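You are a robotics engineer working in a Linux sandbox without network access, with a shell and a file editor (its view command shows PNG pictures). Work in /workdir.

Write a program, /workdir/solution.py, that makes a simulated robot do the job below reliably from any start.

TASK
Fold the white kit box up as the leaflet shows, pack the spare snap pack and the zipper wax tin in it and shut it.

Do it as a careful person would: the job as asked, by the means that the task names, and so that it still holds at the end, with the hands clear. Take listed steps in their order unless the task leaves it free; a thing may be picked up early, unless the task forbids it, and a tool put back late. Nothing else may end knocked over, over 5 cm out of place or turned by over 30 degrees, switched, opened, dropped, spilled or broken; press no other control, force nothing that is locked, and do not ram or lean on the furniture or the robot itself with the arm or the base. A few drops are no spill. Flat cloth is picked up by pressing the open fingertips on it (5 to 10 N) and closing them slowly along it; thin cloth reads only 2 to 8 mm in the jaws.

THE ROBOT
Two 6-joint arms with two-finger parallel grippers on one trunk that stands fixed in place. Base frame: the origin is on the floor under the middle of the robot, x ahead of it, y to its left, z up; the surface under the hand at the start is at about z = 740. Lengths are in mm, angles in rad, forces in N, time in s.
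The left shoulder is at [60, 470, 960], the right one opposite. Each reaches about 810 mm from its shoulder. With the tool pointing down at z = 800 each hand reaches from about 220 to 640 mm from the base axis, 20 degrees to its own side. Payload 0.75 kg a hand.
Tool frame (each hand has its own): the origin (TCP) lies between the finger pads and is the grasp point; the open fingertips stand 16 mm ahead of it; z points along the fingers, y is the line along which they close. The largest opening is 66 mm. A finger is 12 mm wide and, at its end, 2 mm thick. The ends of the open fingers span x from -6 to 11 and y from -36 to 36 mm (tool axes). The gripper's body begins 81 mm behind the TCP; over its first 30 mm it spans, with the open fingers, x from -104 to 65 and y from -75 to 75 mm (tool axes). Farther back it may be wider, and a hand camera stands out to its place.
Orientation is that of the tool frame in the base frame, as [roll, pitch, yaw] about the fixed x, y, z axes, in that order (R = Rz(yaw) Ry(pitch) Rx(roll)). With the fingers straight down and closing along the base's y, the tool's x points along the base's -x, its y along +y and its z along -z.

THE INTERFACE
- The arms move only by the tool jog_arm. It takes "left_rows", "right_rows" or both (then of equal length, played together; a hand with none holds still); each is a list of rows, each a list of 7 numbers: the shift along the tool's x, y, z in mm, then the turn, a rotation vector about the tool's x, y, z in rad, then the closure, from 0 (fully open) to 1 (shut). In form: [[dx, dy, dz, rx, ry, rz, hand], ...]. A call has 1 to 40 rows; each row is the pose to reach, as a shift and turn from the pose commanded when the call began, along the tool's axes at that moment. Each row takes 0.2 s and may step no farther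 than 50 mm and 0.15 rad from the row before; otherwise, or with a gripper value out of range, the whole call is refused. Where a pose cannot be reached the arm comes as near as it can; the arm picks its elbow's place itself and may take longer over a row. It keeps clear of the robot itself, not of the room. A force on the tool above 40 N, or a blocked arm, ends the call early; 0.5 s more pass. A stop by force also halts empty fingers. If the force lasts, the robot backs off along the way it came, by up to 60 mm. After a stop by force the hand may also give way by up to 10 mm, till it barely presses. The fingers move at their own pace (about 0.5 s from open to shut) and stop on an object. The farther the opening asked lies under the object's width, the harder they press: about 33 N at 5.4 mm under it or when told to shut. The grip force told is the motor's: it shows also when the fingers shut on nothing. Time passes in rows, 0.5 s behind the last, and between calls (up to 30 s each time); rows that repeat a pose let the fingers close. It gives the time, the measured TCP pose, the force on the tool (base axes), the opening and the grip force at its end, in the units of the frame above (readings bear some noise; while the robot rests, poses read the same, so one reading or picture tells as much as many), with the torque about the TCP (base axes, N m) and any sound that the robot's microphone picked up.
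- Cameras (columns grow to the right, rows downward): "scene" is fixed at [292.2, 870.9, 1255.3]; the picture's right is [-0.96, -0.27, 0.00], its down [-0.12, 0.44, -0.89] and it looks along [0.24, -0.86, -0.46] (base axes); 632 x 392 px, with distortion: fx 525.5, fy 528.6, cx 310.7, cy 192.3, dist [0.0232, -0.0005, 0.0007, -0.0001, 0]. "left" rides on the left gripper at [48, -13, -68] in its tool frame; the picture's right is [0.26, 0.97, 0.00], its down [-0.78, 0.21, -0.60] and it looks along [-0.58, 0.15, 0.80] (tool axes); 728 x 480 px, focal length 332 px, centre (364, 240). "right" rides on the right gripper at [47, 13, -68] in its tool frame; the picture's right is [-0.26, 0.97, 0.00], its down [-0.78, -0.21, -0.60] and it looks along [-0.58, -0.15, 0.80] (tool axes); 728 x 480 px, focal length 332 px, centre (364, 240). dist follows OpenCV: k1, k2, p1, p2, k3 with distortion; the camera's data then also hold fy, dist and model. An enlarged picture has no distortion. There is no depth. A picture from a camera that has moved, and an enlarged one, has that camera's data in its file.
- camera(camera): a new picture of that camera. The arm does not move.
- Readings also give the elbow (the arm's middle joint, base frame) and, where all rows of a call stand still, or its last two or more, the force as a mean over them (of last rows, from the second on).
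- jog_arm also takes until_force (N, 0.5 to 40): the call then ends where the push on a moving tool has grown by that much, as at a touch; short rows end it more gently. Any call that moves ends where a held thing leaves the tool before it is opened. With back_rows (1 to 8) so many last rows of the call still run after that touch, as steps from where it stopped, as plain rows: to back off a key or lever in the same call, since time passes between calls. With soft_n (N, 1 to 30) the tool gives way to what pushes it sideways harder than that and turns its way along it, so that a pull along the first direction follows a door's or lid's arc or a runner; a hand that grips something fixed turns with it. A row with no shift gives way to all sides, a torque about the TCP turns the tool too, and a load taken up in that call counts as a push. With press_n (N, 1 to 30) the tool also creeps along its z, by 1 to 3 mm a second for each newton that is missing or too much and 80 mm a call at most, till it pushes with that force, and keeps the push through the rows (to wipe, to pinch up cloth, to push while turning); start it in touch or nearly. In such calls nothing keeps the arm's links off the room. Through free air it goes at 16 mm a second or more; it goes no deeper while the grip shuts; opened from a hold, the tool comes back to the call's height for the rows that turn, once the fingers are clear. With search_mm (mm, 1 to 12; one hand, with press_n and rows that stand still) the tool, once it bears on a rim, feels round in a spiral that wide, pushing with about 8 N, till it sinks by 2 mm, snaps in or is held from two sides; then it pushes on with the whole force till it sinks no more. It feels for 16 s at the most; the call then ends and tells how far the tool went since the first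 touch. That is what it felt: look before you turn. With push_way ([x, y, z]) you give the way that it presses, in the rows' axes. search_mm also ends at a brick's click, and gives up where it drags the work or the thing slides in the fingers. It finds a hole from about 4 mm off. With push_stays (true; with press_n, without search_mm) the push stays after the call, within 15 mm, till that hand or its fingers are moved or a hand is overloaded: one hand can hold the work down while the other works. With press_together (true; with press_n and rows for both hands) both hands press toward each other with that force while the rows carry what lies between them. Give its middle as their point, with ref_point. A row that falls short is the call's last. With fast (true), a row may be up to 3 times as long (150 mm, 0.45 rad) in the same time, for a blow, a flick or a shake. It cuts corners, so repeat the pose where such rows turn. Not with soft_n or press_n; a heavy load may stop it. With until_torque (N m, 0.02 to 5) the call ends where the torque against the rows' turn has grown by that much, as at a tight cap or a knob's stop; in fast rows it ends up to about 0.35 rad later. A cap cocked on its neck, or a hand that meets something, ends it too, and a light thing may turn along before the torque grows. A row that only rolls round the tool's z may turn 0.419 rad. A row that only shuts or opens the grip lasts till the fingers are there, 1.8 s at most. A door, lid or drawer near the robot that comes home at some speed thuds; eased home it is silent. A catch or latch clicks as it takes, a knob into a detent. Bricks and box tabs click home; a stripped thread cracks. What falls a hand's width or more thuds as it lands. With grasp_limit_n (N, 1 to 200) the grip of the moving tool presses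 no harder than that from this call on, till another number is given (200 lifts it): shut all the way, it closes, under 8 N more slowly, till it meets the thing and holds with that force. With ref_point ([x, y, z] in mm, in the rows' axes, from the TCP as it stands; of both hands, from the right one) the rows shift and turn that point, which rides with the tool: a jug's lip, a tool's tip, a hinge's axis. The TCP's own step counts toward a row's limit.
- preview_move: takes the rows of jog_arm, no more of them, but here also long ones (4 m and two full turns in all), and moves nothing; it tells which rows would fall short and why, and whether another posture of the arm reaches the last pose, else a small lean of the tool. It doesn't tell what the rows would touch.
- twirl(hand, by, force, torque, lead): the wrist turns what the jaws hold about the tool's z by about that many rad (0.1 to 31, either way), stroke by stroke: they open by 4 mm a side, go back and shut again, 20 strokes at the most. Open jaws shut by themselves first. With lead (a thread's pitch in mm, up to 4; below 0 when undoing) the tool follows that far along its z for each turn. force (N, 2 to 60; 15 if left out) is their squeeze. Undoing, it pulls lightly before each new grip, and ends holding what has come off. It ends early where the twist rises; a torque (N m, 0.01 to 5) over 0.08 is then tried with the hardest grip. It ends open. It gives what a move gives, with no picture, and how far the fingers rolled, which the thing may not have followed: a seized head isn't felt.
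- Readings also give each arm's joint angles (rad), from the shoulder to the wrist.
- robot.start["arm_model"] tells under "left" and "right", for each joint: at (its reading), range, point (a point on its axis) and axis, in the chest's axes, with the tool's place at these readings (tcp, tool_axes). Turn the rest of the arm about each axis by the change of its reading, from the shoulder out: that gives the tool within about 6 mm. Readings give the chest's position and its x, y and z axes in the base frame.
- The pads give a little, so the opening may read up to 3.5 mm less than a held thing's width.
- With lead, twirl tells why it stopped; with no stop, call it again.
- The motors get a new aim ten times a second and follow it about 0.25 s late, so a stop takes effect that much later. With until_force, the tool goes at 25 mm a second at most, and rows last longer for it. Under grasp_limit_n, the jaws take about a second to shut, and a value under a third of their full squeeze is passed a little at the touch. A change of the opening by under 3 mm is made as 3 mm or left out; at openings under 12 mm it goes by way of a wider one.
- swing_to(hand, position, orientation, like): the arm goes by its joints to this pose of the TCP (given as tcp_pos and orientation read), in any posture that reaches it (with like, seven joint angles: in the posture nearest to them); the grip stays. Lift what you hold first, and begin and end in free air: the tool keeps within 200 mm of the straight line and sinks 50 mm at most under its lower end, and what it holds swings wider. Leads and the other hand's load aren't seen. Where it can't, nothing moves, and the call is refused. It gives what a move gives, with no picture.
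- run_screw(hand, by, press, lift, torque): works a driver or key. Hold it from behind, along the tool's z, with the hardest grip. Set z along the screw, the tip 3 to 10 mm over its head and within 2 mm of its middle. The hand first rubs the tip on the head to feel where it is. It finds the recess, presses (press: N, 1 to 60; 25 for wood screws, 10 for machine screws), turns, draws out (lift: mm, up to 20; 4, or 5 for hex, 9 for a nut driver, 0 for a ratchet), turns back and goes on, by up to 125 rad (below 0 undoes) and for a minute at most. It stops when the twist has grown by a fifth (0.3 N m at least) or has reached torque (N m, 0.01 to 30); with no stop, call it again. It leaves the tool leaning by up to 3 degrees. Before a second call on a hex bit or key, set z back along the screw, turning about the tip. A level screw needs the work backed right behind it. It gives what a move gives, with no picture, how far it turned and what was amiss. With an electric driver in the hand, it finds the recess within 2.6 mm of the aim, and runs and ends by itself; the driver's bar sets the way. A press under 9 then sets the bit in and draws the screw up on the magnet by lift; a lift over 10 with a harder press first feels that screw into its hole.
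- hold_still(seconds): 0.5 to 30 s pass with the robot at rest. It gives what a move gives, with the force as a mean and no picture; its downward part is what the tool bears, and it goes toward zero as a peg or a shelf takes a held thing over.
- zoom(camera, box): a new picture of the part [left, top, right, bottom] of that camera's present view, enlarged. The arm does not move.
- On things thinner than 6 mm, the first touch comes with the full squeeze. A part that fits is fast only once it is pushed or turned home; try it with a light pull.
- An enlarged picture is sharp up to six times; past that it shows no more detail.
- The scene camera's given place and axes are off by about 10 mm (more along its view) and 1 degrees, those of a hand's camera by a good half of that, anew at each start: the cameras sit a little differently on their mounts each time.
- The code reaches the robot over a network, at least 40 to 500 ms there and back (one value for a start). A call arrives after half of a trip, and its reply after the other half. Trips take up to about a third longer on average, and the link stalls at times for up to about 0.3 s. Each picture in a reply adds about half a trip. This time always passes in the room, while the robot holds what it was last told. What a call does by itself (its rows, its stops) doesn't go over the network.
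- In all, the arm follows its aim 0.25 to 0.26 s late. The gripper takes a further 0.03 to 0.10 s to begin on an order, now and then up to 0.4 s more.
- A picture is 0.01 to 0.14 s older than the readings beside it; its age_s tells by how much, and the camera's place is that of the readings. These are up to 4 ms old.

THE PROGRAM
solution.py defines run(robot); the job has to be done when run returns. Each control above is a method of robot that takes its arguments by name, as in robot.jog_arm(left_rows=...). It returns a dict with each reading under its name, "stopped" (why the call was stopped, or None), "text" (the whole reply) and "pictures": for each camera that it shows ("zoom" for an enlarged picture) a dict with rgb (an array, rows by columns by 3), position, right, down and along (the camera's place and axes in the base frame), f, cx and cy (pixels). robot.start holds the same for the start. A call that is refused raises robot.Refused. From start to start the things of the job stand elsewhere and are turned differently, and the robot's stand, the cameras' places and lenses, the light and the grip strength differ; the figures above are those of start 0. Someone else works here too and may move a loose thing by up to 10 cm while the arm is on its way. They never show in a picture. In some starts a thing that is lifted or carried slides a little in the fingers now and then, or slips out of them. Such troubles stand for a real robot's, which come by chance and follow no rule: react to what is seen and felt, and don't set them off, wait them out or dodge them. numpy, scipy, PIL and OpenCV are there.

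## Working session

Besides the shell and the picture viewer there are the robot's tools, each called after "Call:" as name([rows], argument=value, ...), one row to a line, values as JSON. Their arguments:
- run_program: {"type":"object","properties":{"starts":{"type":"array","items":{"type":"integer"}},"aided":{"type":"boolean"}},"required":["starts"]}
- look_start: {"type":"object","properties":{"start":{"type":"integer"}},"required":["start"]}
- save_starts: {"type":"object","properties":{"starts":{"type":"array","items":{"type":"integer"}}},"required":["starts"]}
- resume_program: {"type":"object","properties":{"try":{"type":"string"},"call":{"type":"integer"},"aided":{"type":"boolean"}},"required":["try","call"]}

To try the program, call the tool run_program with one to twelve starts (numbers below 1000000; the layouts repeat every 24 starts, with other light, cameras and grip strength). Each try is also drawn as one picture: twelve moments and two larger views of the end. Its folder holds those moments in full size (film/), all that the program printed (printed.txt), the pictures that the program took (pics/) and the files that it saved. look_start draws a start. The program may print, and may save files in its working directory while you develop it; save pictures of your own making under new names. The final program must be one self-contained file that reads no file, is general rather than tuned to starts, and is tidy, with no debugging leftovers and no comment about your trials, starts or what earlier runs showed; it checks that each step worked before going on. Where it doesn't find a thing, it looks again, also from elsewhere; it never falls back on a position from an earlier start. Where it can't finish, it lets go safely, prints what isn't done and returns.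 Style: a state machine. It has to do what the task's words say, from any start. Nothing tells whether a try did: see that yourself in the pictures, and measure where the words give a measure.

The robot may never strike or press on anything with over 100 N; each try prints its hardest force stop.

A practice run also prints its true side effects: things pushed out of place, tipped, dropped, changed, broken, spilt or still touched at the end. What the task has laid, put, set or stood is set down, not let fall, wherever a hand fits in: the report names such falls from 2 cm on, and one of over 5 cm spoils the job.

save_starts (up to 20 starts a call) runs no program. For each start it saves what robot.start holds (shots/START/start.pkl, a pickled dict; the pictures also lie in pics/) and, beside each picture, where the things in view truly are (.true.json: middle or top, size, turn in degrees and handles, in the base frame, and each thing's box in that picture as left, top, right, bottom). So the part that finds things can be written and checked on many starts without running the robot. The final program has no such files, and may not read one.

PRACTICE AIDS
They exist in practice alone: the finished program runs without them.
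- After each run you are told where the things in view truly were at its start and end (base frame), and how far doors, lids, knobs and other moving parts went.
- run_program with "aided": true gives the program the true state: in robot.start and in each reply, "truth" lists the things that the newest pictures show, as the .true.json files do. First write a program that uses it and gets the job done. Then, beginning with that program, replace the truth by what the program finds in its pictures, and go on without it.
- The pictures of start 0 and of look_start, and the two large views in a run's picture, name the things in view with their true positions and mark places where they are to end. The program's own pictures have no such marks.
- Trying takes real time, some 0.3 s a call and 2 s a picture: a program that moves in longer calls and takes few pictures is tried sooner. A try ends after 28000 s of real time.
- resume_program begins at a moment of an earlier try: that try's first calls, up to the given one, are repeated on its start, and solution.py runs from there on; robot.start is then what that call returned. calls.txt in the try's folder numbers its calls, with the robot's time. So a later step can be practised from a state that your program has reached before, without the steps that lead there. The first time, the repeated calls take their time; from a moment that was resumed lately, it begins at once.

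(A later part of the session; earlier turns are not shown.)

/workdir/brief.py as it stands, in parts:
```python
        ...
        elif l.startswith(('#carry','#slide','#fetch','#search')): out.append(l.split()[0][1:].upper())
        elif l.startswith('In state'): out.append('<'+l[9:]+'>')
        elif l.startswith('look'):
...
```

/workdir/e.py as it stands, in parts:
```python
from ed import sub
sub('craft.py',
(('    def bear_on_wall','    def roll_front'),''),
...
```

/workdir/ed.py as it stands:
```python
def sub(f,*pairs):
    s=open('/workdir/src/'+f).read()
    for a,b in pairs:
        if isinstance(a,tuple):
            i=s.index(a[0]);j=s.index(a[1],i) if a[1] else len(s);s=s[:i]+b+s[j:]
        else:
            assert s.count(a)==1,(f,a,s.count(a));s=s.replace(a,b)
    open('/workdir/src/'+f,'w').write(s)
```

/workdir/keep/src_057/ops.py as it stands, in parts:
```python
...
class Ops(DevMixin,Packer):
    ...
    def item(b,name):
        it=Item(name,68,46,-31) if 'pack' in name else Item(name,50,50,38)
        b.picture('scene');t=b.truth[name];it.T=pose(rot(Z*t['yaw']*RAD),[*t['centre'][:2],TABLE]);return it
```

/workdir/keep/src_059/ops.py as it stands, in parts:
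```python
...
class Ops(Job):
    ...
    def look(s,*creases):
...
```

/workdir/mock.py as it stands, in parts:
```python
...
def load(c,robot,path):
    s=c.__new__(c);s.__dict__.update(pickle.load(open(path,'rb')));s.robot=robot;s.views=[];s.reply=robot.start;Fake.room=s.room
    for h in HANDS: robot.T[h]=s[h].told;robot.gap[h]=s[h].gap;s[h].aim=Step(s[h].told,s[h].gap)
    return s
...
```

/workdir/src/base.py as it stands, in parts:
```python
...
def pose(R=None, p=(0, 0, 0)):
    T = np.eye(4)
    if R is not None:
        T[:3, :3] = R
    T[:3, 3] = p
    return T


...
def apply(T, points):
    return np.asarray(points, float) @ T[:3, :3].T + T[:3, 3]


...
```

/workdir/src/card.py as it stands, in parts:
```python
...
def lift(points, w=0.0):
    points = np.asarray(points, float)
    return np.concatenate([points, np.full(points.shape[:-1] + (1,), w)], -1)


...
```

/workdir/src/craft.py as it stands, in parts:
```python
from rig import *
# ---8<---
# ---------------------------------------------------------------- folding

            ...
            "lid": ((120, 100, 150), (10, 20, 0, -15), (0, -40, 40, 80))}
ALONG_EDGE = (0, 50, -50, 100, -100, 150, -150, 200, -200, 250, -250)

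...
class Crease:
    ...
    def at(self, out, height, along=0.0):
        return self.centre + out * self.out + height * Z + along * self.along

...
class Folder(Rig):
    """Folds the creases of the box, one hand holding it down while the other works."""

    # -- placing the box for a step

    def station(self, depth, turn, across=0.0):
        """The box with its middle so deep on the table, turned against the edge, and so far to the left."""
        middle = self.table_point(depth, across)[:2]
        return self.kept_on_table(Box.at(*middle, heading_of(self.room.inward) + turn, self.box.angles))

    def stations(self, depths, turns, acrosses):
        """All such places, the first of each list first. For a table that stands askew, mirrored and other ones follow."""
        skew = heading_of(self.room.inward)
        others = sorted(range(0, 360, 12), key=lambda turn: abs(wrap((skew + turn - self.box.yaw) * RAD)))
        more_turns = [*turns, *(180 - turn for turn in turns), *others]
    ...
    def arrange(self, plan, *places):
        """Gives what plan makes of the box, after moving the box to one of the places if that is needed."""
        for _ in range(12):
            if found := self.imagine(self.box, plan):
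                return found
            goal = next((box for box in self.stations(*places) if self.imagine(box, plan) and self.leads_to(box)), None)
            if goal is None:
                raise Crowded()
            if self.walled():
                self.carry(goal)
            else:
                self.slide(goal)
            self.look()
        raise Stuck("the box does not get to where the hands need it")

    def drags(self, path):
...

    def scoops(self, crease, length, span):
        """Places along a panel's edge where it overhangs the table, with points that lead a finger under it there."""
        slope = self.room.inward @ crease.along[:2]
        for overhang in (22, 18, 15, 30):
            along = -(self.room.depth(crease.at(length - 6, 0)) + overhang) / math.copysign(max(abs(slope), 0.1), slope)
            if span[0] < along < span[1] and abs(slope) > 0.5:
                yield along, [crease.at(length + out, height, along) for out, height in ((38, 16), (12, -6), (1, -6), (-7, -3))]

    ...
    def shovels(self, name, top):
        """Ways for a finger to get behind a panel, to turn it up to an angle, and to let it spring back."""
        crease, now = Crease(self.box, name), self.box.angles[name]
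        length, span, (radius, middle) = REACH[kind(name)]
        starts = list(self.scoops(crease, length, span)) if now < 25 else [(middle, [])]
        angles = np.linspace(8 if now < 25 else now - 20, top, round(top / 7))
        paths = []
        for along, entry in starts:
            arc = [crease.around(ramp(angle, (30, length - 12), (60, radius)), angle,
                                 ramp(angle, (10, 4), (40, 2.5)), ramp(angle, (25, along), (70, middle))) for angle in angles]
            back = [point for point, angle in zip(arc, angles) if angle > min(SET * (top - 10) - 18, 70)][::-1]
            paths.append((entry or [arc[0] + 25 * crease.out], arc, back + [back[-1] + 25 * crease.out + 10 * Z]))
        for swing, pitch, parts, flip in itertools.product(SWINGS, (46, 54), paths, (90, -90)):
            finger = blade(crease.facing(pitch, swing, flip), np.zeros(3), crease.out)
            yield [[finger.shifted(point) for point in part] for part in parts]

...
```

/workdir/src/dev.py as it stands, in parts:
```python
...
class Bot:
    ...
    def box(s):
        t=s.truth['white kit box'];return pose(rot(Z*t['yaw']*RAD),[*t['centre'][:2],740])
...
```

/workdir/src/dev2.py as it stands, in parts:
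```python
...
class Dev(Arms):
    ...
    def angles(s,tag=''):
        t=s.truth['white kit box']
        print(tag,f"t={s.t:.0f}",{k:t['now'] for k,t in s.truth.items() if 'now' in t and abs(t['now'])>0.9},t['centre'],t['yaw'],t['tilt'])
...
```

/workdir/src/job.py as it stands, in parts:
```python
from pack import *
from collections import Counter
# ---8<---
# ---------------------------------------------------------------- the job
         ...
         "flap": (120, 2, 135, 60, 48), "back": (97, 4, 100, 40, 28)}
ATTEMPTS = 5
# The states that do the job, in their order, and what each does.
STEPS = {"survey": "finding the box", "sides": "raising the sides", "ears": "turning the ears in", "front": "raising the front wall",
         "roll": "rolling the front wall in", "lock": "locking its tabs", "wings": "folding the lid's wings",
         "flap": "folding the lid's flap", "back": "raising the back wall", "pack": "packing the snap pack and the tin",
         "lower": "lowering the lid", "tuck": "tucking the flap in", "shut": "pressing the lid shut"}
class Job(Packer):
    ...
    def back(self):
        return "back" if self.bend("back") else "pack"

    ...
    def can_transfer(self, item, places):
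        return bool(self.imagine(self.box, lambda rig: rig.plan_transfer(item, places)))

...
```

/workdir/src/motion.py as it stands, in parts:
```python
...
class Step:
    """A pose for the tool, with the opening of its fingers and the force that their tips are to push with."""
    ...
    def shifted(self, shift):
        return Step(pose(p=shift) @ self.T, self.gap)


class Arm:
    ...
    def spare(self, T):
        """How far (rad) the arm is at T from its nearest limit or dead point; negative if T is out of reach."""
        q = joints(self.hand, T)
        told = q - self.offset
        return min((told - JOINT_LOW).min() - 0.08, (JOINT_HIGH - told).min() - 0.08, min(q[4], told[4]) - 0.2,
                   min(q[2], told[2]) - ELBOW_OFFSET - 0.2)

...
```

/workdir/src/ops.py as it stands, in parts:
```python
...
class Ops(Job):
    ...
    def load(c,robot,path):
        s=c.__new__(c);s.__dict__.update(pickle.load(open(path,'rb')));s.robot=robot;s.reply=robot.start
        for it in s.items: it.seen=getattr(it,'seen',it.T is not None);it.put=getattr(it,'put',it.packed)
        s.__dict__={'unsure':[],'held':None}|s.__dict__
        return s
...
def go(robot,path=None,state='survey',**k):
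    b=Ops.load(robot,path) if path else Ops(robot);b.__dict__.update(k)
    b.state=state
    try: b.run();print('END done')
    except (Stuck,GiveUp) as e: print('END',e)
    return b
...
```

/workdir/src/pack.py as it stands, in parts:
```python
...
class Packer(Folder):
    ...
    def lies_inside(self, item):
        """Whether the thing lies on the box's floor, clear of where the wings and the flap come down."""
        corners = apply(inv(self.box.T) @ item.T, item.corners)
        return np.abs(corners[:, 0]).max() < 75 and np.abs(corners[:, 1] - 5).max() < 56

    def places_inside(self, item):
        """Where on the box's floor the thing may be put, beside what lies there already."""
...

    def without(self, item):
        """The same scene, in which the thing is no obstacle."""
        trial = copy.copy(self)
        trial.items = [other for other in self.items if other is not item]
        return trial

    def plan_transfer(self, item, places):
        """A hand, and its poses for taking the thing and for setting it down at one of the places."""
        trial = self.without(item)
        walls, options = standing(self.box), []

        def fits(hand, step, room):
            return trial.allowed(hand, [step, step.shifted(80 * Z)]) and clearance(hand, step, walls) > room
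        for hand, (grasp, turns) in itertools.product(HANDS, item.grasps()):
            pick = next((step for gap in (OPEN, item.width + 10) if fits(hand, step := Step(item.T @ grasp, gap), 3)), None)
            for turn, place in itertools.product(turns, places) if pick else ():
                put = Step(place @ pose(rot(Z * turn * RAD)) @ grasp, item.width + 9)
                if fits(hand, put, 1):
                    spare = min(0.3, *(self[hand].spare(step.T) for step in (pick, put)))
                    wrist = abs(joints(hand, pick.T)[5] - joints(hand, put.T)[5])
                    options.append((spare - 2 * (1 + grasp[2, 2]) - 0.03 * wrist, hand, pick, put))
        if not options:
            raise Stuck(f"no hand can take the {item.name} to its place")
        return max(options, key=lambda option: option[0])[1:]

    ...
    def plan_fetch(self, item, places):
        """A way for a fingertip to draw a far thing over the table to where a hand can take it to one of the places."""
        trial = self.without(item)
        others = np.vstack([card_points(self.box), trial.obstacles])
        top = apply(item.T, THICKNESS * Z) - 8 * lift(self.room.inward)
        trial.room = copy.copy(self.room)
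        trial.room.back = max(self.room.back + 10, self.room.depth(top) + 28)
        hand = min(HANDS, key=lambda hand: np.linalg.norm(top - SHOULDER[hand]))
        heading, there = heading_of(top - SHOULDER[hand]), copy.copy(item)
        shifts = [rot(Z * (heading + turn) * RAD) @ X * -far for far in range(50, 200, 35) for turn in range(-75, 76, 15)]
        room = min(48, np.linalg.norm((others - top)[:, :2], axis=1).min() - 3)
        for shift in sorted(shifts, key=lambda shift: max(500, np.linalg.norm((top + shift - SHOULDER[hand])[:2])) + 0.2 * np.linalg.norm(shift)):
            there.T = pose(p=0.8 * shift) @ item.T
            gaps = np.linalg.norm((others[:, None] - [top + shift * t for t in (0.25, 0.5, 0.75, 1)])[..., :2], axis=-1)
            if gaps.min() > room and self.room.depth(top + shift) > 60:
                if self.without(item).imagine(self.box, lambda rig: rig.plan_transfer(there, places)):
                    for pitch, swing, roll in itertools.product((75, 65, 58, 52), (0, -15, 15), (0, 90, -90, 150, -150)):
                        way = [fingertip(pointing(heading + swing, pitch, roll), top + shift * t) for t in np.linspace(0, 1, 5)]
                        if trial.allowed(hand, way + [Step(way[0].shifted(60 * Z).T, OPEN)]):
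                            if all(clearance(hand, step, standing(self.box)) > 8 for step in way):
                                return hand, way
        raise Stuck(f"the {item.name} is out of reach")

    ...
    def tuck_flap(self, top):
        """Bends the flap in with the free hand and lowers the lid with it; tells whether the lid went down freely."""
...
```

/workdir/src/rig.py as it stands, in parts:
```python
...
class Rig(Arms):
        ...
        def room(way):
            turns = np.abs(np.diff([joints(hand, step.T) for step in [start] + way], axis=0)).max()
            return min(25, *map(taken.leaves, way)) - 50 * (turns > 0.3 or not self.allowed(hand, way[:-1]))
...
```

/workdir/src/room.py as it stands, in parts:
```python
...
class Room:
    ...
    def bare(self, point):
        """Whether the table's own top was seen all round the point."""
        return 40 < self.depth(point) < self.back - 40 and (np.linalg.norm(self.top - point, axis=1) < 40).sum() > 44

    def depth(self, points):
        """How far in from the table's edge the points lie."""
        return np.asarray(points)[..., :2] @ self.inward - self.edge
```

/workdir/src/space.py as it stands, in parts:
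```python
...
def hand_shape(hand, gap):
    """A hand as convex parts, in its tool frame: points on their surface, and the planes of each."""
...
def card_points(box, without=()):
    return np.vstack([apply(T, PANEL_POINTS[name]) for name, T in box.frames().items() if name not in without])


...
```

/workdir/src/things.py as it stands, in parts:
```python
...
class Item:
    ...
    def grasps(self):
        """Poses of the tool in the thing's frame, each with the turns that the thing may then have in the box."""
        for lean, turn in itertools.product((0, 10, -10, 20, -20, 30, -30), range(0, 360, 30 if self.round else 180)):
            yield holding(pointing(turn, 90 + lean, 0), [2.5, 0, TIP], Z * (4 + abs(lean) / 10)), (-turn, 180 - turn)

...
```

```bash
cd /workdir && cat > t46.py <<'E'
from plan import *
class R: start={}
for f in ('runs/073_start86/state_35.pkl','runs/073_start62/state_35.pkl'):
  b=Ops.load(R,f);taken=card_points(b.box);hand='left';it=b.items[1]
  print(b.room.back,'y 620..480')
  G=[pose(rot(Z*a*RAD))@g for g,t in it.grasps() if 0 in t for a in range(0,180,15)]
  for x in range(350,205,-10):
    def cell(y):
        P=np.array([x,y,740.])
        if not b.room.bare(P): return '  .'
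        if np.linalg.norm((taken-P)[:,:2],axis=1).min()<42: return '  +'
        best=-9
        for g in G:
            st=Step(pose(p=P)@g,60);p=apply(st.T,hand_shape(hand,60)[0][:88])
            best=max(best,min(np.linalg.norm((p-SHOULDER[hand])[:,:2],axis=1).min()-132,b.room.back-8-b.room.depth(p).max(),100*b[hand].spare(st.T),100*b[hand].spare(st.shifted(80*Z).T),(p[p[:,2]<842,0].min()-188)))
        return f'{best:3.0f}'
    print(x,''.join(cell(y) for y in range(620,480,-10)))
E
python t46.py
```

```text
330.0428178175971 y 620..480
350   .  .  .  .  .  .  .  .  .  .  .  .  +  +
340   .  .  .  .  .  .  .  .  .  .  . 19  +  +
330   .  .  .  .  .  .  .  .  .  . 19  +  +  +
320   .  .  .  .  .  .  .  .  . 18  +  +  +  +
310   .  .  .  .  .  .  .  . 17 19  +  +  +  +
300   .  .  .  .  .  .  . 12 16  +  +  +  +  +
290   .  .  .  .  .  .  9  9 13  +  +  +  +  +
280   .  .  .  .  .  1  6 13 13  +  +  +  +  +
270   .  .  .  . -1  5  4  4  +  +  +  +  +  +
260   .  .  . -3 -3 -3  4  7  +  +  +  +  +  +
250   .  . -9 -9 -3 -3 -3  4  +  +  +  +  +  +
240   . -9 -9 -9 -9 -4  0  0  8  +  +  +  +  +
230   . -9 -9 -9 -9 -7  0  5  5  5  +  +  +  +
220  -9 -9 -9 -9 -7 -3 -4 -1  4  6  6  +  +  +
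210   .  .  .  .  .  .  .  .  .  .  .  .  .  .
333.50348729593827 y 620..480
350   .  .  .  .  .  .  .  .  .  .  .  .  +  +
340   .  .  .  .  .  .  .  .  .  .  . 21  +  +
330   .  .  .  .  .  .  .  .  .  . 21  +  +  +
320   .  .  .  .  .  .  .  .  . 20  +  +  +  +
310   .  .  .  .  .  .  .  . 17 21  +  +  +  +
300   .  .  .  .  .  .  . 14 16  +  +  +  +  +
290   .  .  .  .  .  .  9 11 15  +  +  +  +  +
280   .  .  .  .  .  3  8 13 13  +  +  +  +  +
270   .  .  .  .  0  5  6  6  +  +  +  +  +  +
260   .  .  . -3 -3 -1  6  7  +  +  +  +  +  +
250   .  . -9 -9 -3 -3 -2  5  +  +  +  +  +  +
240   . -9 -9 -9 -9 -2  0  2  9  +  +  +  +  +
230  -9 -9 -9 -9 -9 -5  2  5  5  6  +  +  +  +
220   .  .  .  .  .  .  .  .  .  .  .  .  .  .
210   .  .  .  .  .  .  .  .  .  .  .  .  .  .
```

```bash
cd /workdir && python - <<'E'
from ed import sub
sub('pack.py',(('''    def without(self, item):''','''    def plan_transfer('''),
'''    def without(self, item, leeway=0):
        """The same scene, in which the thing is no obstacle and the hand may go so much nearer to the table's back."""
        trial = copy.copy(self)
        trial.items = [other for other in self.items if other is not item]
        trial.room = copy.copy(self.room)
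        trial.room.back += leeway
        return trial

'''),
('''        trial = self.without(item)
        walls, options''','''        trial = self.without(item, 10 * item.put)
        walls, options'''),
('''        trial = self.without(item)
        others = np.vstack([card_points(self.box), trial.obstacles])
        top = apply(item.T, THICKNESS * Z) - 8 * lift(self.room.inward)
        trial.room = copy.copy(self.room)
        trial.room.back = max(self.room.back + 10, self.room.depth(top) + 28)
''','''        top = apply(item.T, THICKNESS * Z) - 8 * lift(self.room.inward)
        trial = self.without(item, max(10, self.room.depth(top) + 28 - self.room.back))
        others = np.vstack([card_points(self.box), trial.obstacles])
'''))
sub('craft.py',
('''    """Folds the creases of the box, one hand holding it down while the other works."""
''','''    """Folds the creases of the box, one hand holding it down while the other works."""

    def __init__(self, robot):
        super().__init__(robot)
        self.misses = Counter()
'''),
('from rig import *\n','from rig import *\nfrom collections import Counter\n'),
('''    def scoops(self, crease, length, span):
        """Places along a panel's edge where it overhangs the table, with points that lead a finger under it there."""
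''','''    def scoops(self, crease, length, span, misses):
        """Places along a panel's edge where it overhangs the table, with points that lead a finger under it there."""
        out, down = RETRIES[misses % len(RETRIES)]
        entry = np.array([(38, 16), (12, -6), (1, -6), (-7, -3)]) + np.outer([0, 1, 1, 1], [out, -down])
'''),
('''[crease.at(length + out, height, along) for out, height in ((38, 16), (12, -6), (1, -6), (-7, -3))]''','''[crease.at(length + out, height, along) for out, height in entry]'''),
('self.scoops(crease, length, span))','self.scoops(crease, length, span, self.misses[name]))'),
('''ALONG_EDGE = ''','''# How much farther out and how much lower a finger goes under a panel's edge after it has missed it.
RETRIES = [(0, 0), (-2, 5), (-5, 9), (3, 5)]
ALONG_EDGE = '''))
sub('job.py',('''                self.look()
                if self.box.angles[name] > 0.7 * rest:''','''                self.look()
                self.misses[name] += self.box.angles[name] < 10
                if self.box.angles[name] > 0.7 * rest:'''),('ATTEMPTS = 5','ATTEMPTS = 7'),('from collections import Counter\n',''))
sub('ops.py',("{'unsure':[],'held':None}","{'unsure':[],'held':None,'misses':Counter()}"),('cap=760','cap=1100'))
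E
grep -n "ATTEMPTS\|attempts\[" src/*.py
cat > solution.py <<'E'
import sys; sys.path.insert(0,'/workdir/src')
from ops import *
def run(robot):
    go(robot)
E
```

```text
src/job.py:8:ATTEMPTS = 7
src/job.py:26:        self.attempts[what] += 1
src/job.py:27:        if self.attempts[what] > ATTEMPTS:
src/job.py:135:        if self.tuck_flap(106 + 3 * self.attempts[STEPS["tuck"]]) and self.flap_inside():
src/ops.py:68:        print('#--',what,s.attempts[what]+1,'call',s.n);super().attempt(what)
```

```bash
cd /workdir && python - <<'E'
from ed import sub
sub('job.py',('self.tuck_flap(106 + 3 * self.attempts[STEPS["tuck"]])','self.tuck_flap(min(121, 106 + 3 * self.attempts[STEPS["tuck"]]))'))
E
cat > t45.py <<'E'
from plan import *
class R: start={}
b=Ops.load(R,'runs/073_start86/state_689.pkl');it=b.items[1];b.items[0].packed=b.lies_inside(b.items[0]);print(b.items[0].packed)
print(b.can_transfer(it,b.places_inside(it)))
E
python t45.py
```

```text
True
True
```

Call:
run_program(starts=[62,110,134], aided=true)

```text
start 62: the program ran to its end; ended at 1786 s after 1101 calls; force stops 0; side effects: none; picture: runs/074_start62/film.png
truly, at the start (base frame, mm): white kit box middle [416.0, 293.0, 741.0], turned 67.0 degrees; spare snap pack middle [585.0, 110.0, 749.0], turned -9.0 degrees; white kit box inside top [414.0, 294.0, 743.0], turned 67.0 degrees; zipper wax tin middle [437.0, 85.0, 749.0], turned -76.0 degrees; kit box leaflet middle [440.0, 625.0, 873.0], turned -38.0 degrees; white kit box right back ear middle [374.0, 434.0, 741.0], turned to 0.0 degrees (shut 90.0, open 0.0); white kit box right lid wing middle [283.0, 459.0, 741.0], turned to 0.0 degrees (shut 90.0, open 0.0); white kit box right side middle [460.0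, 399.0, 741.0], turned to 0.0 degrees (shut 90.0, open 0.0); white kit box back wall middle [329.0, 330.0, 741.0], turned to -0.0 degrees (shut 90.0, open 0.0); white kit box lid middle [247.0, 364.0, 741.0], turned to 0.0 degrees (shut 90.0, open 0.0); white kit box lid flap middle [169.0, 396.0, 741.0], turned to 0.0 degrees (shut 90.0, open 0.0); white kit box right front ear middle [545.0, 363.0, 741.0], turned to -0.0 degrees (shut 90.0, open 0.0); white kit box left lid wing middle [205.0, 270.0, 741.0], turned to 0.0 degrees (shut 90.0, open 0.0); white kit box left back ear middle [287.0, 224.0, 741.0], turned to 0.0 degrees (shut 90.0, open 0.0); white kit box front wall middle [503.0, 257.0, 741.0], turned to -0.0 degrees (shut 90.0, open 0.0); white kit box left side middle [372.0, 188.0, 741.0], turned to 0.0 degrees (shut 90.0, open 0.0)
truly, at the end (base frame, mm): white kit box middle [320.0, 305.0, 742.0], turned -99.0 degrees; spare snap pack middle [585.0, 110.0, 749.0], turned -9.0 degrees; zipper wax tin middle [276.0, 560.0, 749.0], turned -12.0 degrees; white kit box right side middle [306.0, 218.0, 769.0], turned to 86.8 degrees (shut 90.0, open 0.0); white kit box right back ear middle [396.0, 198.0, 769.0], turned to -11.8 degrees (shut 90.0, open 0.0); white kit box right front ear middle [214.0, 227.0, 769.0], turned to -11.5 degrees (shut 90.0, open 0.0); white kit box back wall middle [413.0, 290.0, 742.0], turned to -0.4 degrees (shut 90.0, open 0.0); white kit box left side middle [334.0, 394.0, 769.0], turned to 83.3 degrees (shut 90.0, open 0.0); white kit box front wall middle [226.0, 320.0, 742.0], turned to 0.4 degrees (shut 90.0, open 0.0); white kit box left back ear middle [425.0, 386.0, 768.0], turned to -12.6 degrees (shut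 90.0, open 0.0); white kit box wall top middle [196.0, 325.0, 742.0], turned to 0.0 degrees (shut 90.0, open 0.0); white kit box left front ear middle [242.0, 408.0, 769.0], turned to 0.7 degrees (shut 90.0, open 0.0); white kit box right lid wing middle [488.0, 175.0, 742.0], turned to 0.1 degrees (shut 90.0, open 0.0); white kit box lid middle [501.0, 277.0, 742.0], turned to 0.3 degrees (shut 90.0, open 0.0); white kit box inner wall middle [166.0, 330.0, 742.0], turned to -0.1 degrees (shut 90.0, open 0.0); white kit box left lid wing middle [520.0, 377.0, 742.0], turned to 0.3 degrees (shut 90.0, open 0.0)
truly, parts that move: white kit box right back ear turns from 90 (shut) to 0 (open) degrees: 0 at the start, -27.1 to 0.3 on the way, -11.8 at the end; white kit box right lid wing turns from 90 (shut) to 0 (open) degrees: 0 at the start, 0 to 0.1 on the way, 0.1 at the end; white kit box right side turns from 90 (shut) to 0 (open) degrees: 0 at the start, 0 to 146.1 on the way, 86.8 at the end; white kit box back wall turns from 90 (shut) to 0 (open) degrees: -0 at the start, -1 to 0.6 on the way, -0.4 at the end; white kit box lid turns from 90 (shut) to 0 (open) degrees: 0 at the start, -0.1 to 0.3 on the way, 0.3 at the end; white kit box lid flap turns from 90 (shut) to 0 (open) degrees: 0 at the start, 0 to 0 on the way, 0 at the end; white kit box right front ear turns from 90 (shut) to 0 (open) degrees: -0 at the start, -27.2 to 0.2 on the way, -11.5 at the end; white kit box left lid wing turns from 90 (shut) to 0 (open) degrees: 0 at the start, 0 to 0.3 on the way, 0.3 at the end

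start 110: the program ran to its end; ended at 2273 s after 1092 calls; force stops 0; side effects: none; picture: runs/074_start110/film.png
truly, at the start (base frame, mm): white kit box middle [416.0, 293.0, 741.0], turned 67.0 degrees; spare snap pack middle [585.0, 110.0, 749.0], turned -9.0 degrees; white kit box inside top [414.0, 294.0, 743.0], turned 67.0 degrees; zipper wax tin middle [437.0, 85.0, 749.0], turned -76.0 degrees; white kit box back wall middle [329.0, 330.0, 741.0], turned to -0.0 degrees (shut 90.0, open 0.0); white kit box lid middle [247.0, 364.0, 741.0], turned to 0.0 degrees (shut 90.0, open 0.0); white kit box right back ear middle [374.0, 434.0, 741.0], turned to 0.0 degrees (shut 90.0, open 0.0); white kit box right lid wing middle [283.0, 459.0, 741.0], turned to 0.0 degrees (shut 90.0, open 0.0); white kit box left back ear middle [287.0, 224.0, 741.0], turned to 0.0 degrees (shut 90.0, open 0.0); white kit box left lid wing middle [205.0, 270.0, 741.0], turned to 0.0 degrees (shut 90.0, open 0.0); white kit box right side middle [460.0, 399.0, 741.0], turned to 0.0 degrees (shut 90.0, open 0.0); white kit box lid flap middle [169.0, 396.0, 741.0], turned to 0.0 degrees (shut 90.0, open 0.0); white kit box left side middle [372.0, 188.0, 741.0], turned to 0.0 degrees (shut 90.0, open 0.0); white kit box front wall middle [503.0, 257.0, 741.0], turned to -0.0 degrees (shut 90.0, open 0.0); kit box leaflet middle [440.0, 625.0, 873.0], turned -38.0 degrees; white kit box right front ear middle [545.0, 363.0, 741.0], turned to -0.0 degrees (shut 90.0, open 0.0)
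truly, at the end (base frame, mm): white kit box middle [488.0, 91.0, 741.0], turned -156.0 degrees; spare snap pack middle [461.0, 74.0, 752.0], turned 24.0 degrees; white kit box inside top [488.0, 90.0, 743.0], turned -156.0 degrees; zipper wax tin middle [523.0, 105.0, 752.0], turned -49.0 degrees; white kit box wall top middle [462.0, 149.0, 797.0], turned to 84.1 degrees (shut 90.0, open 0.0); white kit box right front ear middle [409.0, 126.0, 769.0], turned to 89.6 degrees (shut 90.0, open 0.0); white kit box front wall middle [460.0, 152.0, 769.0], turned to 89.5 degrees (shut 90.0, open 0.0); white kit box inner wall middle [463.0, 146.0, 770.0], turned to 95.2 degrees (shut 90.0, open 0.0); white kit box right lid wing middle [451.0, -23.0, 847.0], turned to 96.0 degrees (shut 90.0, open 0.0); white kit box right side middle [408.0, 56.0, 769.0], turned to 89.5 degrees (shut 90.0, open 0.0); white kit box lid flap middle [527.0, 4.0, 917.0], turned to 59.7 degrees (shut 90.0, open 0.0); white kit box right back ear middle [460.0, 13.0, 769.0], turned to 95.9 degrees (shut 90.0, open 0.0); white kit box lid middle [532.0, -9.0, 843.0], turned to 38.9 degrees (shut 90.0, open 0.0); white kit box left side middle [567.0, 127.0, 769.0], turned to 89.0 degrees (shut 90.0, open 0.0); white kit box left lid wing middle [597.0, 42.0, 847.0], turned to 95.4 degrees (shut 90.0, open 0.0); white kit box left back ear middle [565.0, 59.0, 770.0], turned to 94.1 degrees (shut 90.0, open 0.0)
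truly, parts that move: white kit box back wall turns from 90 (shut) to 0 (open) degrees: -0 at the start, -1.1 to 90.6 on the way, 46.5 at the end; white kit box lid turns from 90 (shut) to 0 (open) degrees: 0 at the start, -0.5 to 74.8 on the way, 38.9 at the end; white kit box right back ear turns from 90 (shut) to 0 (open) degrees: 0 at the start, -17.1 to 164.1 on the way, 95.9 at the end; white kit box right lid wing turns from 90 (shut) to 0 (open) degrees: 0 at the start, 0 to 162.3 on the way, 96 at the end; white kit box left back ear turns from 90 (shut) to 0 (open) degrees: 0 at the start, -29.7 to 164.3 on the way, 94.1 at the end; white kit box left lid wing turns from 90 (shut) to 0 (open) degrees: 0 at the start, 0 to 161.8 on the way, 95.4 at the end; white kit box right side turns from 90 (shut) to 0 (open) degrees: 0 at the start, 0 to 142.5 on the way, 89.5 at the end; white kit box lid flap turns from 90 (shut) to 0 (open) degrees: 0 at the start, 0 to 114.8 on the way, 59.7 at the end

start 134: the program ran to its end; ended at 1735 s after 1101 calls; force stops 0; side effects: wj kit box right side is still touched; picture: runs/074_start134/film.png
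truly, at the start (base frame, mm): white kit box middle [416.0, 293.0, 741.0], turned 67.0 degrees; spare snap pack middle [585.0, 110.0, 749.0], turned -9.0 degrees; white kit box inside top [414.0, 294.0, 743.0], turned 67.0 degrees; zipper wax tin middle [437.0, 85.0, 749.0], turned -76.0 degrees; white kit box back wall middle [329.0, 330.0, 741.0], turned to -0.0 degrees (shut 90.0, open 0.0); white kit box right back ear middle [374.0, 434.0, 741.0], turned to 0.0 degrees (shut 90.0, open 0.0); white kit box lid middle [247.0, 364.0, 741.0], turned to 0.0 degrees (shut 90.0, open 0.0); white kit box right lid wing middle [283.0, 459.0, 741.0], turned to 0.0 degrees (shut 90.0, open 0.0); white kit box right side middle [460.0, 399.0, 741.0], turned to 0.0 degrees (shut 90.0, open 0.0); white kit box left back ear middle [287.0, 224.0, 741.0], turned to 0.0 degrees (shut 90.0, open 0.0); white kit box left lid wing middle [205.0, 270.0, 741.0], turned to 0.0 degrees (shut 90.0, open 0.0); kit box leaflet middle [440.0, 625.0, 873.0], turned -38.0 degrees; white kit box lid flap middle [169.0, 396.0, 741.0], turned to 0.0 degrees (shut 90.0, open 0.0); white kit box left side middle [372.0, 188.0, 741.0], turned to 0.0 degrees (shut 90.0, open 0.0); white kit box front wall middle [503.0, 257.0, 741.0], turned to -0.0 degrees (shut 90.0, open 0.0); white kit box right front ear middle [545.0, 363.0, 741.0], turned to -0.0 degrees (shut 90.0, open 0.0)
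truly, at the end (base frame, mm): white kit box middle [321.0, 305.0, 743.0], turned -100.0 degrees; spare snap pack middle [585.0, 110.0, 749.0], turned -9.0 degrees; zipper wax tin middle [249.0, 546.0, 749.0], turned 44.0 degrees; white kit box right side middle [306.0, 219.0, 771.0], turned to 89.7 degrees (shut 90.0, open 0.0); white kit box right front ear middle [214.0, 228.0, 769.0], turned to -12.5 degrees (shut 90.0, open 0.0); white kit box right back ear middle [396.0, 198.0, 772.0], turned to -12.7 degrees (shut 90.0, open 0.0); white kit box front wall middle [228.0, 320.0, 742.0], turned to 0.9 degrees (shut 90.0, open 0.0); white kit box back wall middle [414.0, 289.0, 744.0], turned to -0.8 degrees (shut 90.0, open 0.0); white kit box left side middle [336.0, 393.0, 770.0], turned to 83.3 degrees (shut 90.0, open 0.0); white kit box inner wall middle [168.0, 331.0, 742.0], turned to -0.1 degrees (shut 90.0, open 0.0); white kit box right lid wing middle [487.0, 172.0, 745.0], turned to 0.1 degrees (shut 90.0, open 0.0); white kit box left front ear middle [244.0, 408.0, 768.0], turned to 0.5 degrees (shut 90.0, open 0.0); white kit box left back ear middle [427.0, 384.0, 771.0], turned to -12.5 degrees (shut 90.0, open 0.0); white kit box lid middle [502.0, 274.0, 744.0], turned to 0.0 degrees (shut 90.0, open 0.0); white kit box left lid wing middle [522.0, 374.0, 744.0], turned to 0.5 degrees (shut 90.0, open 0.0); white kit box lid flap middle [585.0, 260.0, 744.0], turned to 0.2 degrees (shut 90.0, open 0.0)
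truly, parts that move: white kit box back wall turns from 90 (shut) to 0 (open) degrees: -0 at the start, -1 to 0.5 on the way, -0.8 at the end; white kit box right back ear turns from 90 (shut) to 0 (open) degrees: 0 at the start, -27.9 to 0 on the way, -12.7 at the end; white kit box lid turns from 90 (shut) to 0 (open) degrees: 0 at the start, -0.1 to 0.3 on the way, 0 at the end; white kit box right lid wing turns from 90 (shut) to 0 (open) degrees: 0 at the start, 0 to 0.2 on the way, 0.1 at the end; white kit box right side turns from 90 (shut) to 0 (open) degrees: 0 at the start, 0 to 146.9 on the way, 89.7 at the end; white kit box left back ear turns from 90 (shut) to 0 (open) degrees: 0 at the start, -27.9 to 0 on the way, -12.5 at the end; white kit box left lid wing turns from 90 (shut) to 0 (open) degrees: 0 at the start, 0 to 0.5 on the way, 0.5 at the end; white kit box lid flap turns from 90 (shut) to 0 (open) degrees: 0 at the start, 0 to 0.2 on the way, 0.2 at the end
```

```bash
cd /workdir; sed -i "s/elif l.startswith('In state'): out.append('<'+l\[9:\]+'>')/elif l.startswith('While'): out.append('<'+l.split(': ',1)[1][:60]+'>')/" brief.py; W=2600 python brief.py runs/074_start62 runs/074_start110 runs/074_start134; grep "^#carry\|^#slide\|^#single\|shifted" runs/074_start62/log.txt | head -30 | tr '\n' ' '; ls -la --time-style=full-iso runs/073_start62/{state_35.pkl,log.txt} runs/074_start*/{state_3?.pkl,log.txt}
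```

```text
074_start62 | findingbox@0 | side-1@36 | takingzipp@36 | drawingspa@63 FETCH <the spare snap pack is out of reach.> | gettingonw@63 | side-1#2@71 SLIDE SLIDE SLIDE s-=86 e--=-13 e-+=-13 | side1@137 CARRY s+=83 | side1#2@178 s+=87 e+-=-12 e++=-12 | ear-11@205 CARRY CARRY CARRY CARRY CARRY CARRY CARRY CARRY CARRY CARRY CARRY CARRY <the box does not get to where the hands need it.> | gettingonw@397 | ear-11#2@405 CARRY CARRY CARRY CARRY CARRY CARRY CARRY CARRY CARRY CARRY CARRY CARRY <the box does not get to where the hands need it.> | gettingonw#2@593 | ear-11#3@601 CARRY CARRY CARRY CARRY CARRY CARRY CARRY CARRY CARRY (est e--=-8) CARRY CARRY CARRY <the box does not get to where the hands need it.> | gettingonw#3@793 | ear-11#4@801 CARRY CARRY CARRY CARRY CARRY CARRY CARRY CARRY CARRY CARRY CARRY CARRY <the box does not get to where the hands need it.> | gettingonw#4@996 | ear-11#5@1004 CARRY CARRY CARRY CARRY CARRY CARRY END cap
074_start110 | findingbox@0 | side-1@36 | takingzipp@36 | takingspar@63 | side-1#2@98 SLIDE SLIDE s-=87 e--=-14 e-+=-14 | side1@155 CARRY s+=84 e+-=-5 e++=-5 | ear-11@197 CARRY e-+=93 | ear-1-1@241 e--=94 | ear11@269 CARRY e++=95 | ear1-1@313 e+-=96 | front@340 CARRY front=42 | rollingfro@380 CARRY !stopped in row 34 (right hand): the he !stopped in row 11 (right hand): the he !stopped in row 11 (right hand): the he !stopped in row 11 (right hand): the he <a finger was stopped.> | gettingonw@411 front=51 top=54 inner=49 e--=89 e+-=88 (est top=44) (est inner=61) (est e+-=97) | rollingfro#2@419 CARRY (est top=44) (est inner=61) !click, click'] front=90 top=80 inner=99 | lockingits@463 top=84 inner=95 | wing-1@476 CARRY w-=96 | wing1@517 CARRY w+=96 | flap@559 CARRY flap=65 | back@599 CARRY CARRY back=40 flap=60 CARRY | takingzipp#2@673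 | takingspar#2@701 | loweringli@731 | tuckingfla@744 back=91 lid=62 !left hand out of reach, approached as  !left hand out of reach, approached as  <a finger was stopped.> | gettingonw@749 !left hand out of reach, approached as  back=50 lid=40 (est back=91) (est lid=62) fit0.34 (est back=91) (est lid=62) fit0.13 (est back=90) (est lid=61) fit0.18 back=46 (est back=92) (est lid=62) fit0.40 (est back=92) (est lid=62) fit0.41 (est back=92) (est lid=62) fit0.33 <the box is not to be seen.> | gettingonw#2@798 (est back=92) (est lid=62) fit0.35 (est back=92) (est lid=62) fit0.14 (est back=92) (est lid=62) fit0.09 (est back=91) (est lid=62) fit0.13 (est back=92) (est lid=62) fit0.17 (est back=92) (est lid=62) fit0.08 <the box is not to be seen.> | gettingonw#3@847 (est back=92) (est lid=62) fit0.40 (est back=91) (est lid=62) fit0.13 (est back=92) (est lid=62) fit0.09 (est back=92) (est lid=62) fit0.41 (est back=91) (est lid=62) fit0.41 (est back=91) (est lid=62) fit0.40 <the box is not to be seen.> | gettingonw#4@896 (est back=91) (est lid=62) fit0.41 (est back=92) (est lid=62) fit0.14 (est back=92) (est lid=62) fit0.10 (est back=90) (est lid=61) fit0.13 (est back=91) (est lid=62) fit0.13 (est back=91) (est lid=62) fit0.12 <the box is not to be seen.> | gettingonw#5@945 (est back=92) (est lid=62) fit0.41 (est back=92) (est lid=62) fit0.33 (est back=92) (est lid=62) fit0.35 (est back=92) (est lid=62) fit0.41 (est back=92) (est lid=62) fit0.41 (est back=92) (est lid=62) fit0.35 <the box is not to be seen.> | gettingonw#6@994 (est back=92) (est lid=62) fit0.30 (est back=92) (est lid=62) fit0.14 (est back=92) (est lid=62) fit0.11 (est back=91) (est lid=62) fit0.13 (est back=92) (est lid=62) fit0.18 (est back=92) (est lid=62) fit0.09 <the box is not
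074_start134 | findingbox@0 | side-1@36 | takingzipp@36 | drawingspa@61 FETCH <the spare snap pack is out of reach.> | gettingonw@61 | side-1#2@69 SLIDE SLIDE SLIDE s-=86 e--=-13 e-+=-13 | side1@132 CARRY s+=83 e+-=-6 e++=-5 | side1#2@176 s+=87 e+-=-13 e++=-13 | ear-11@201 CARRY CARRY CARRY CARRY CARRY CARRY CARRY CARRY CARRY CARRY CARRY CARRY <the box does not get to where the hands need it.> | gettingonw@390 | ear-11#2@398 CARRY CARRY CARRY CARRY CARRY CARRY CARRY CARRY CARRY CARRY CARRY CARRY <the box does not get to where the hands need it.> | gettingonw#2@585 | ear-11#3@593 CARRY CARRY CARRY CARRY CARRY CARRY CARRY CARRY CARRY CARRY CARRY CARRY <the box does not get to where the hands need it.> | gettingonw#3@779 | ear-11#4@787 CARRY CARRY CARRY CARRY CARRY CARRY CARRY CARRY CARRY CARRY CARRY CARRY <the box does not get to where the hands need it.> | gettingonw#4@976 | ear-11#5@984 CARRY CARRY CARRY CARRY CARRY CARRY CARRY CARRY END cap
#shifted zipper wax tin [271. 563.] #slide [360. 173.] 82 #single [374. 209.] #slide [362. 172.] 82 #single [375. 208.] #slide [360. 173.] 82 #carry [362. 139.] -44 #carry [266. 255.] -98 #carry [266. 255.] -98 #carry [267. 254.] -98 #carry [267. 254.] -98 #carry [267. 255.] -98 #carry [267. 254.] -98 #carry [267. 254.] -98 #carry [267. 254.] -98 #carry [267. 254.] -98 #carry [266. 255.] -98 #carry [266. 255.] -98 #carry [266. 255.] -98 #carry [266. 255.] -98 #carry [267. 254.] -98 #carry [267. 254.] -98 #carry [267. 255.] -98 #carry [267. 255.] -98 #carry [267. 255.] -98 #carry [267. 254.] -98 #carry [267. 254.] -98 #carry [267. 254.] -98 #carry [267. 254.] -98 #carry [267. 254.] -98 -rw-r--r-- 1 agent agent  12271 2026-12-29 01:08:23.388959890 +0000 runs/073_start62/log.txt
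-rw-r--r-- 1 agent agent 118101 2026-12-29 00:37:41.987058945 +0000 runs/073_start62/state_35.pkl
-rw-r--r-- 1 agent agent  22267 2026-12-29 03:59:20.357450237 +0000 runs/074_start110/log.txt
-rw-r--r-- 1 agent agent 119913 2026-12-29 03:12:07.532148983 +0000 runs/074_start110/state_36.pkl
-rw-r--r-- 1 agent agent  17924 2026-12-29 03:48:19.723187805 +0000 runs/074_start134/log.txt
-rw-r--r-- 1 agent agent 124241 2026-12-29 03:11:59.945314448 +0000 runs/074_start134/state_36.pkl
-rw-r--r-- 1 agent agent  17635 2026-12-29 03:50:00.461423471 +0000 runs/074_start62/log.txt
-rw-r--r-- 1 agent agent 118121 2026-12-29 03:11:59.019560308 +0000 runs/074_start62/state_36.pkl
```

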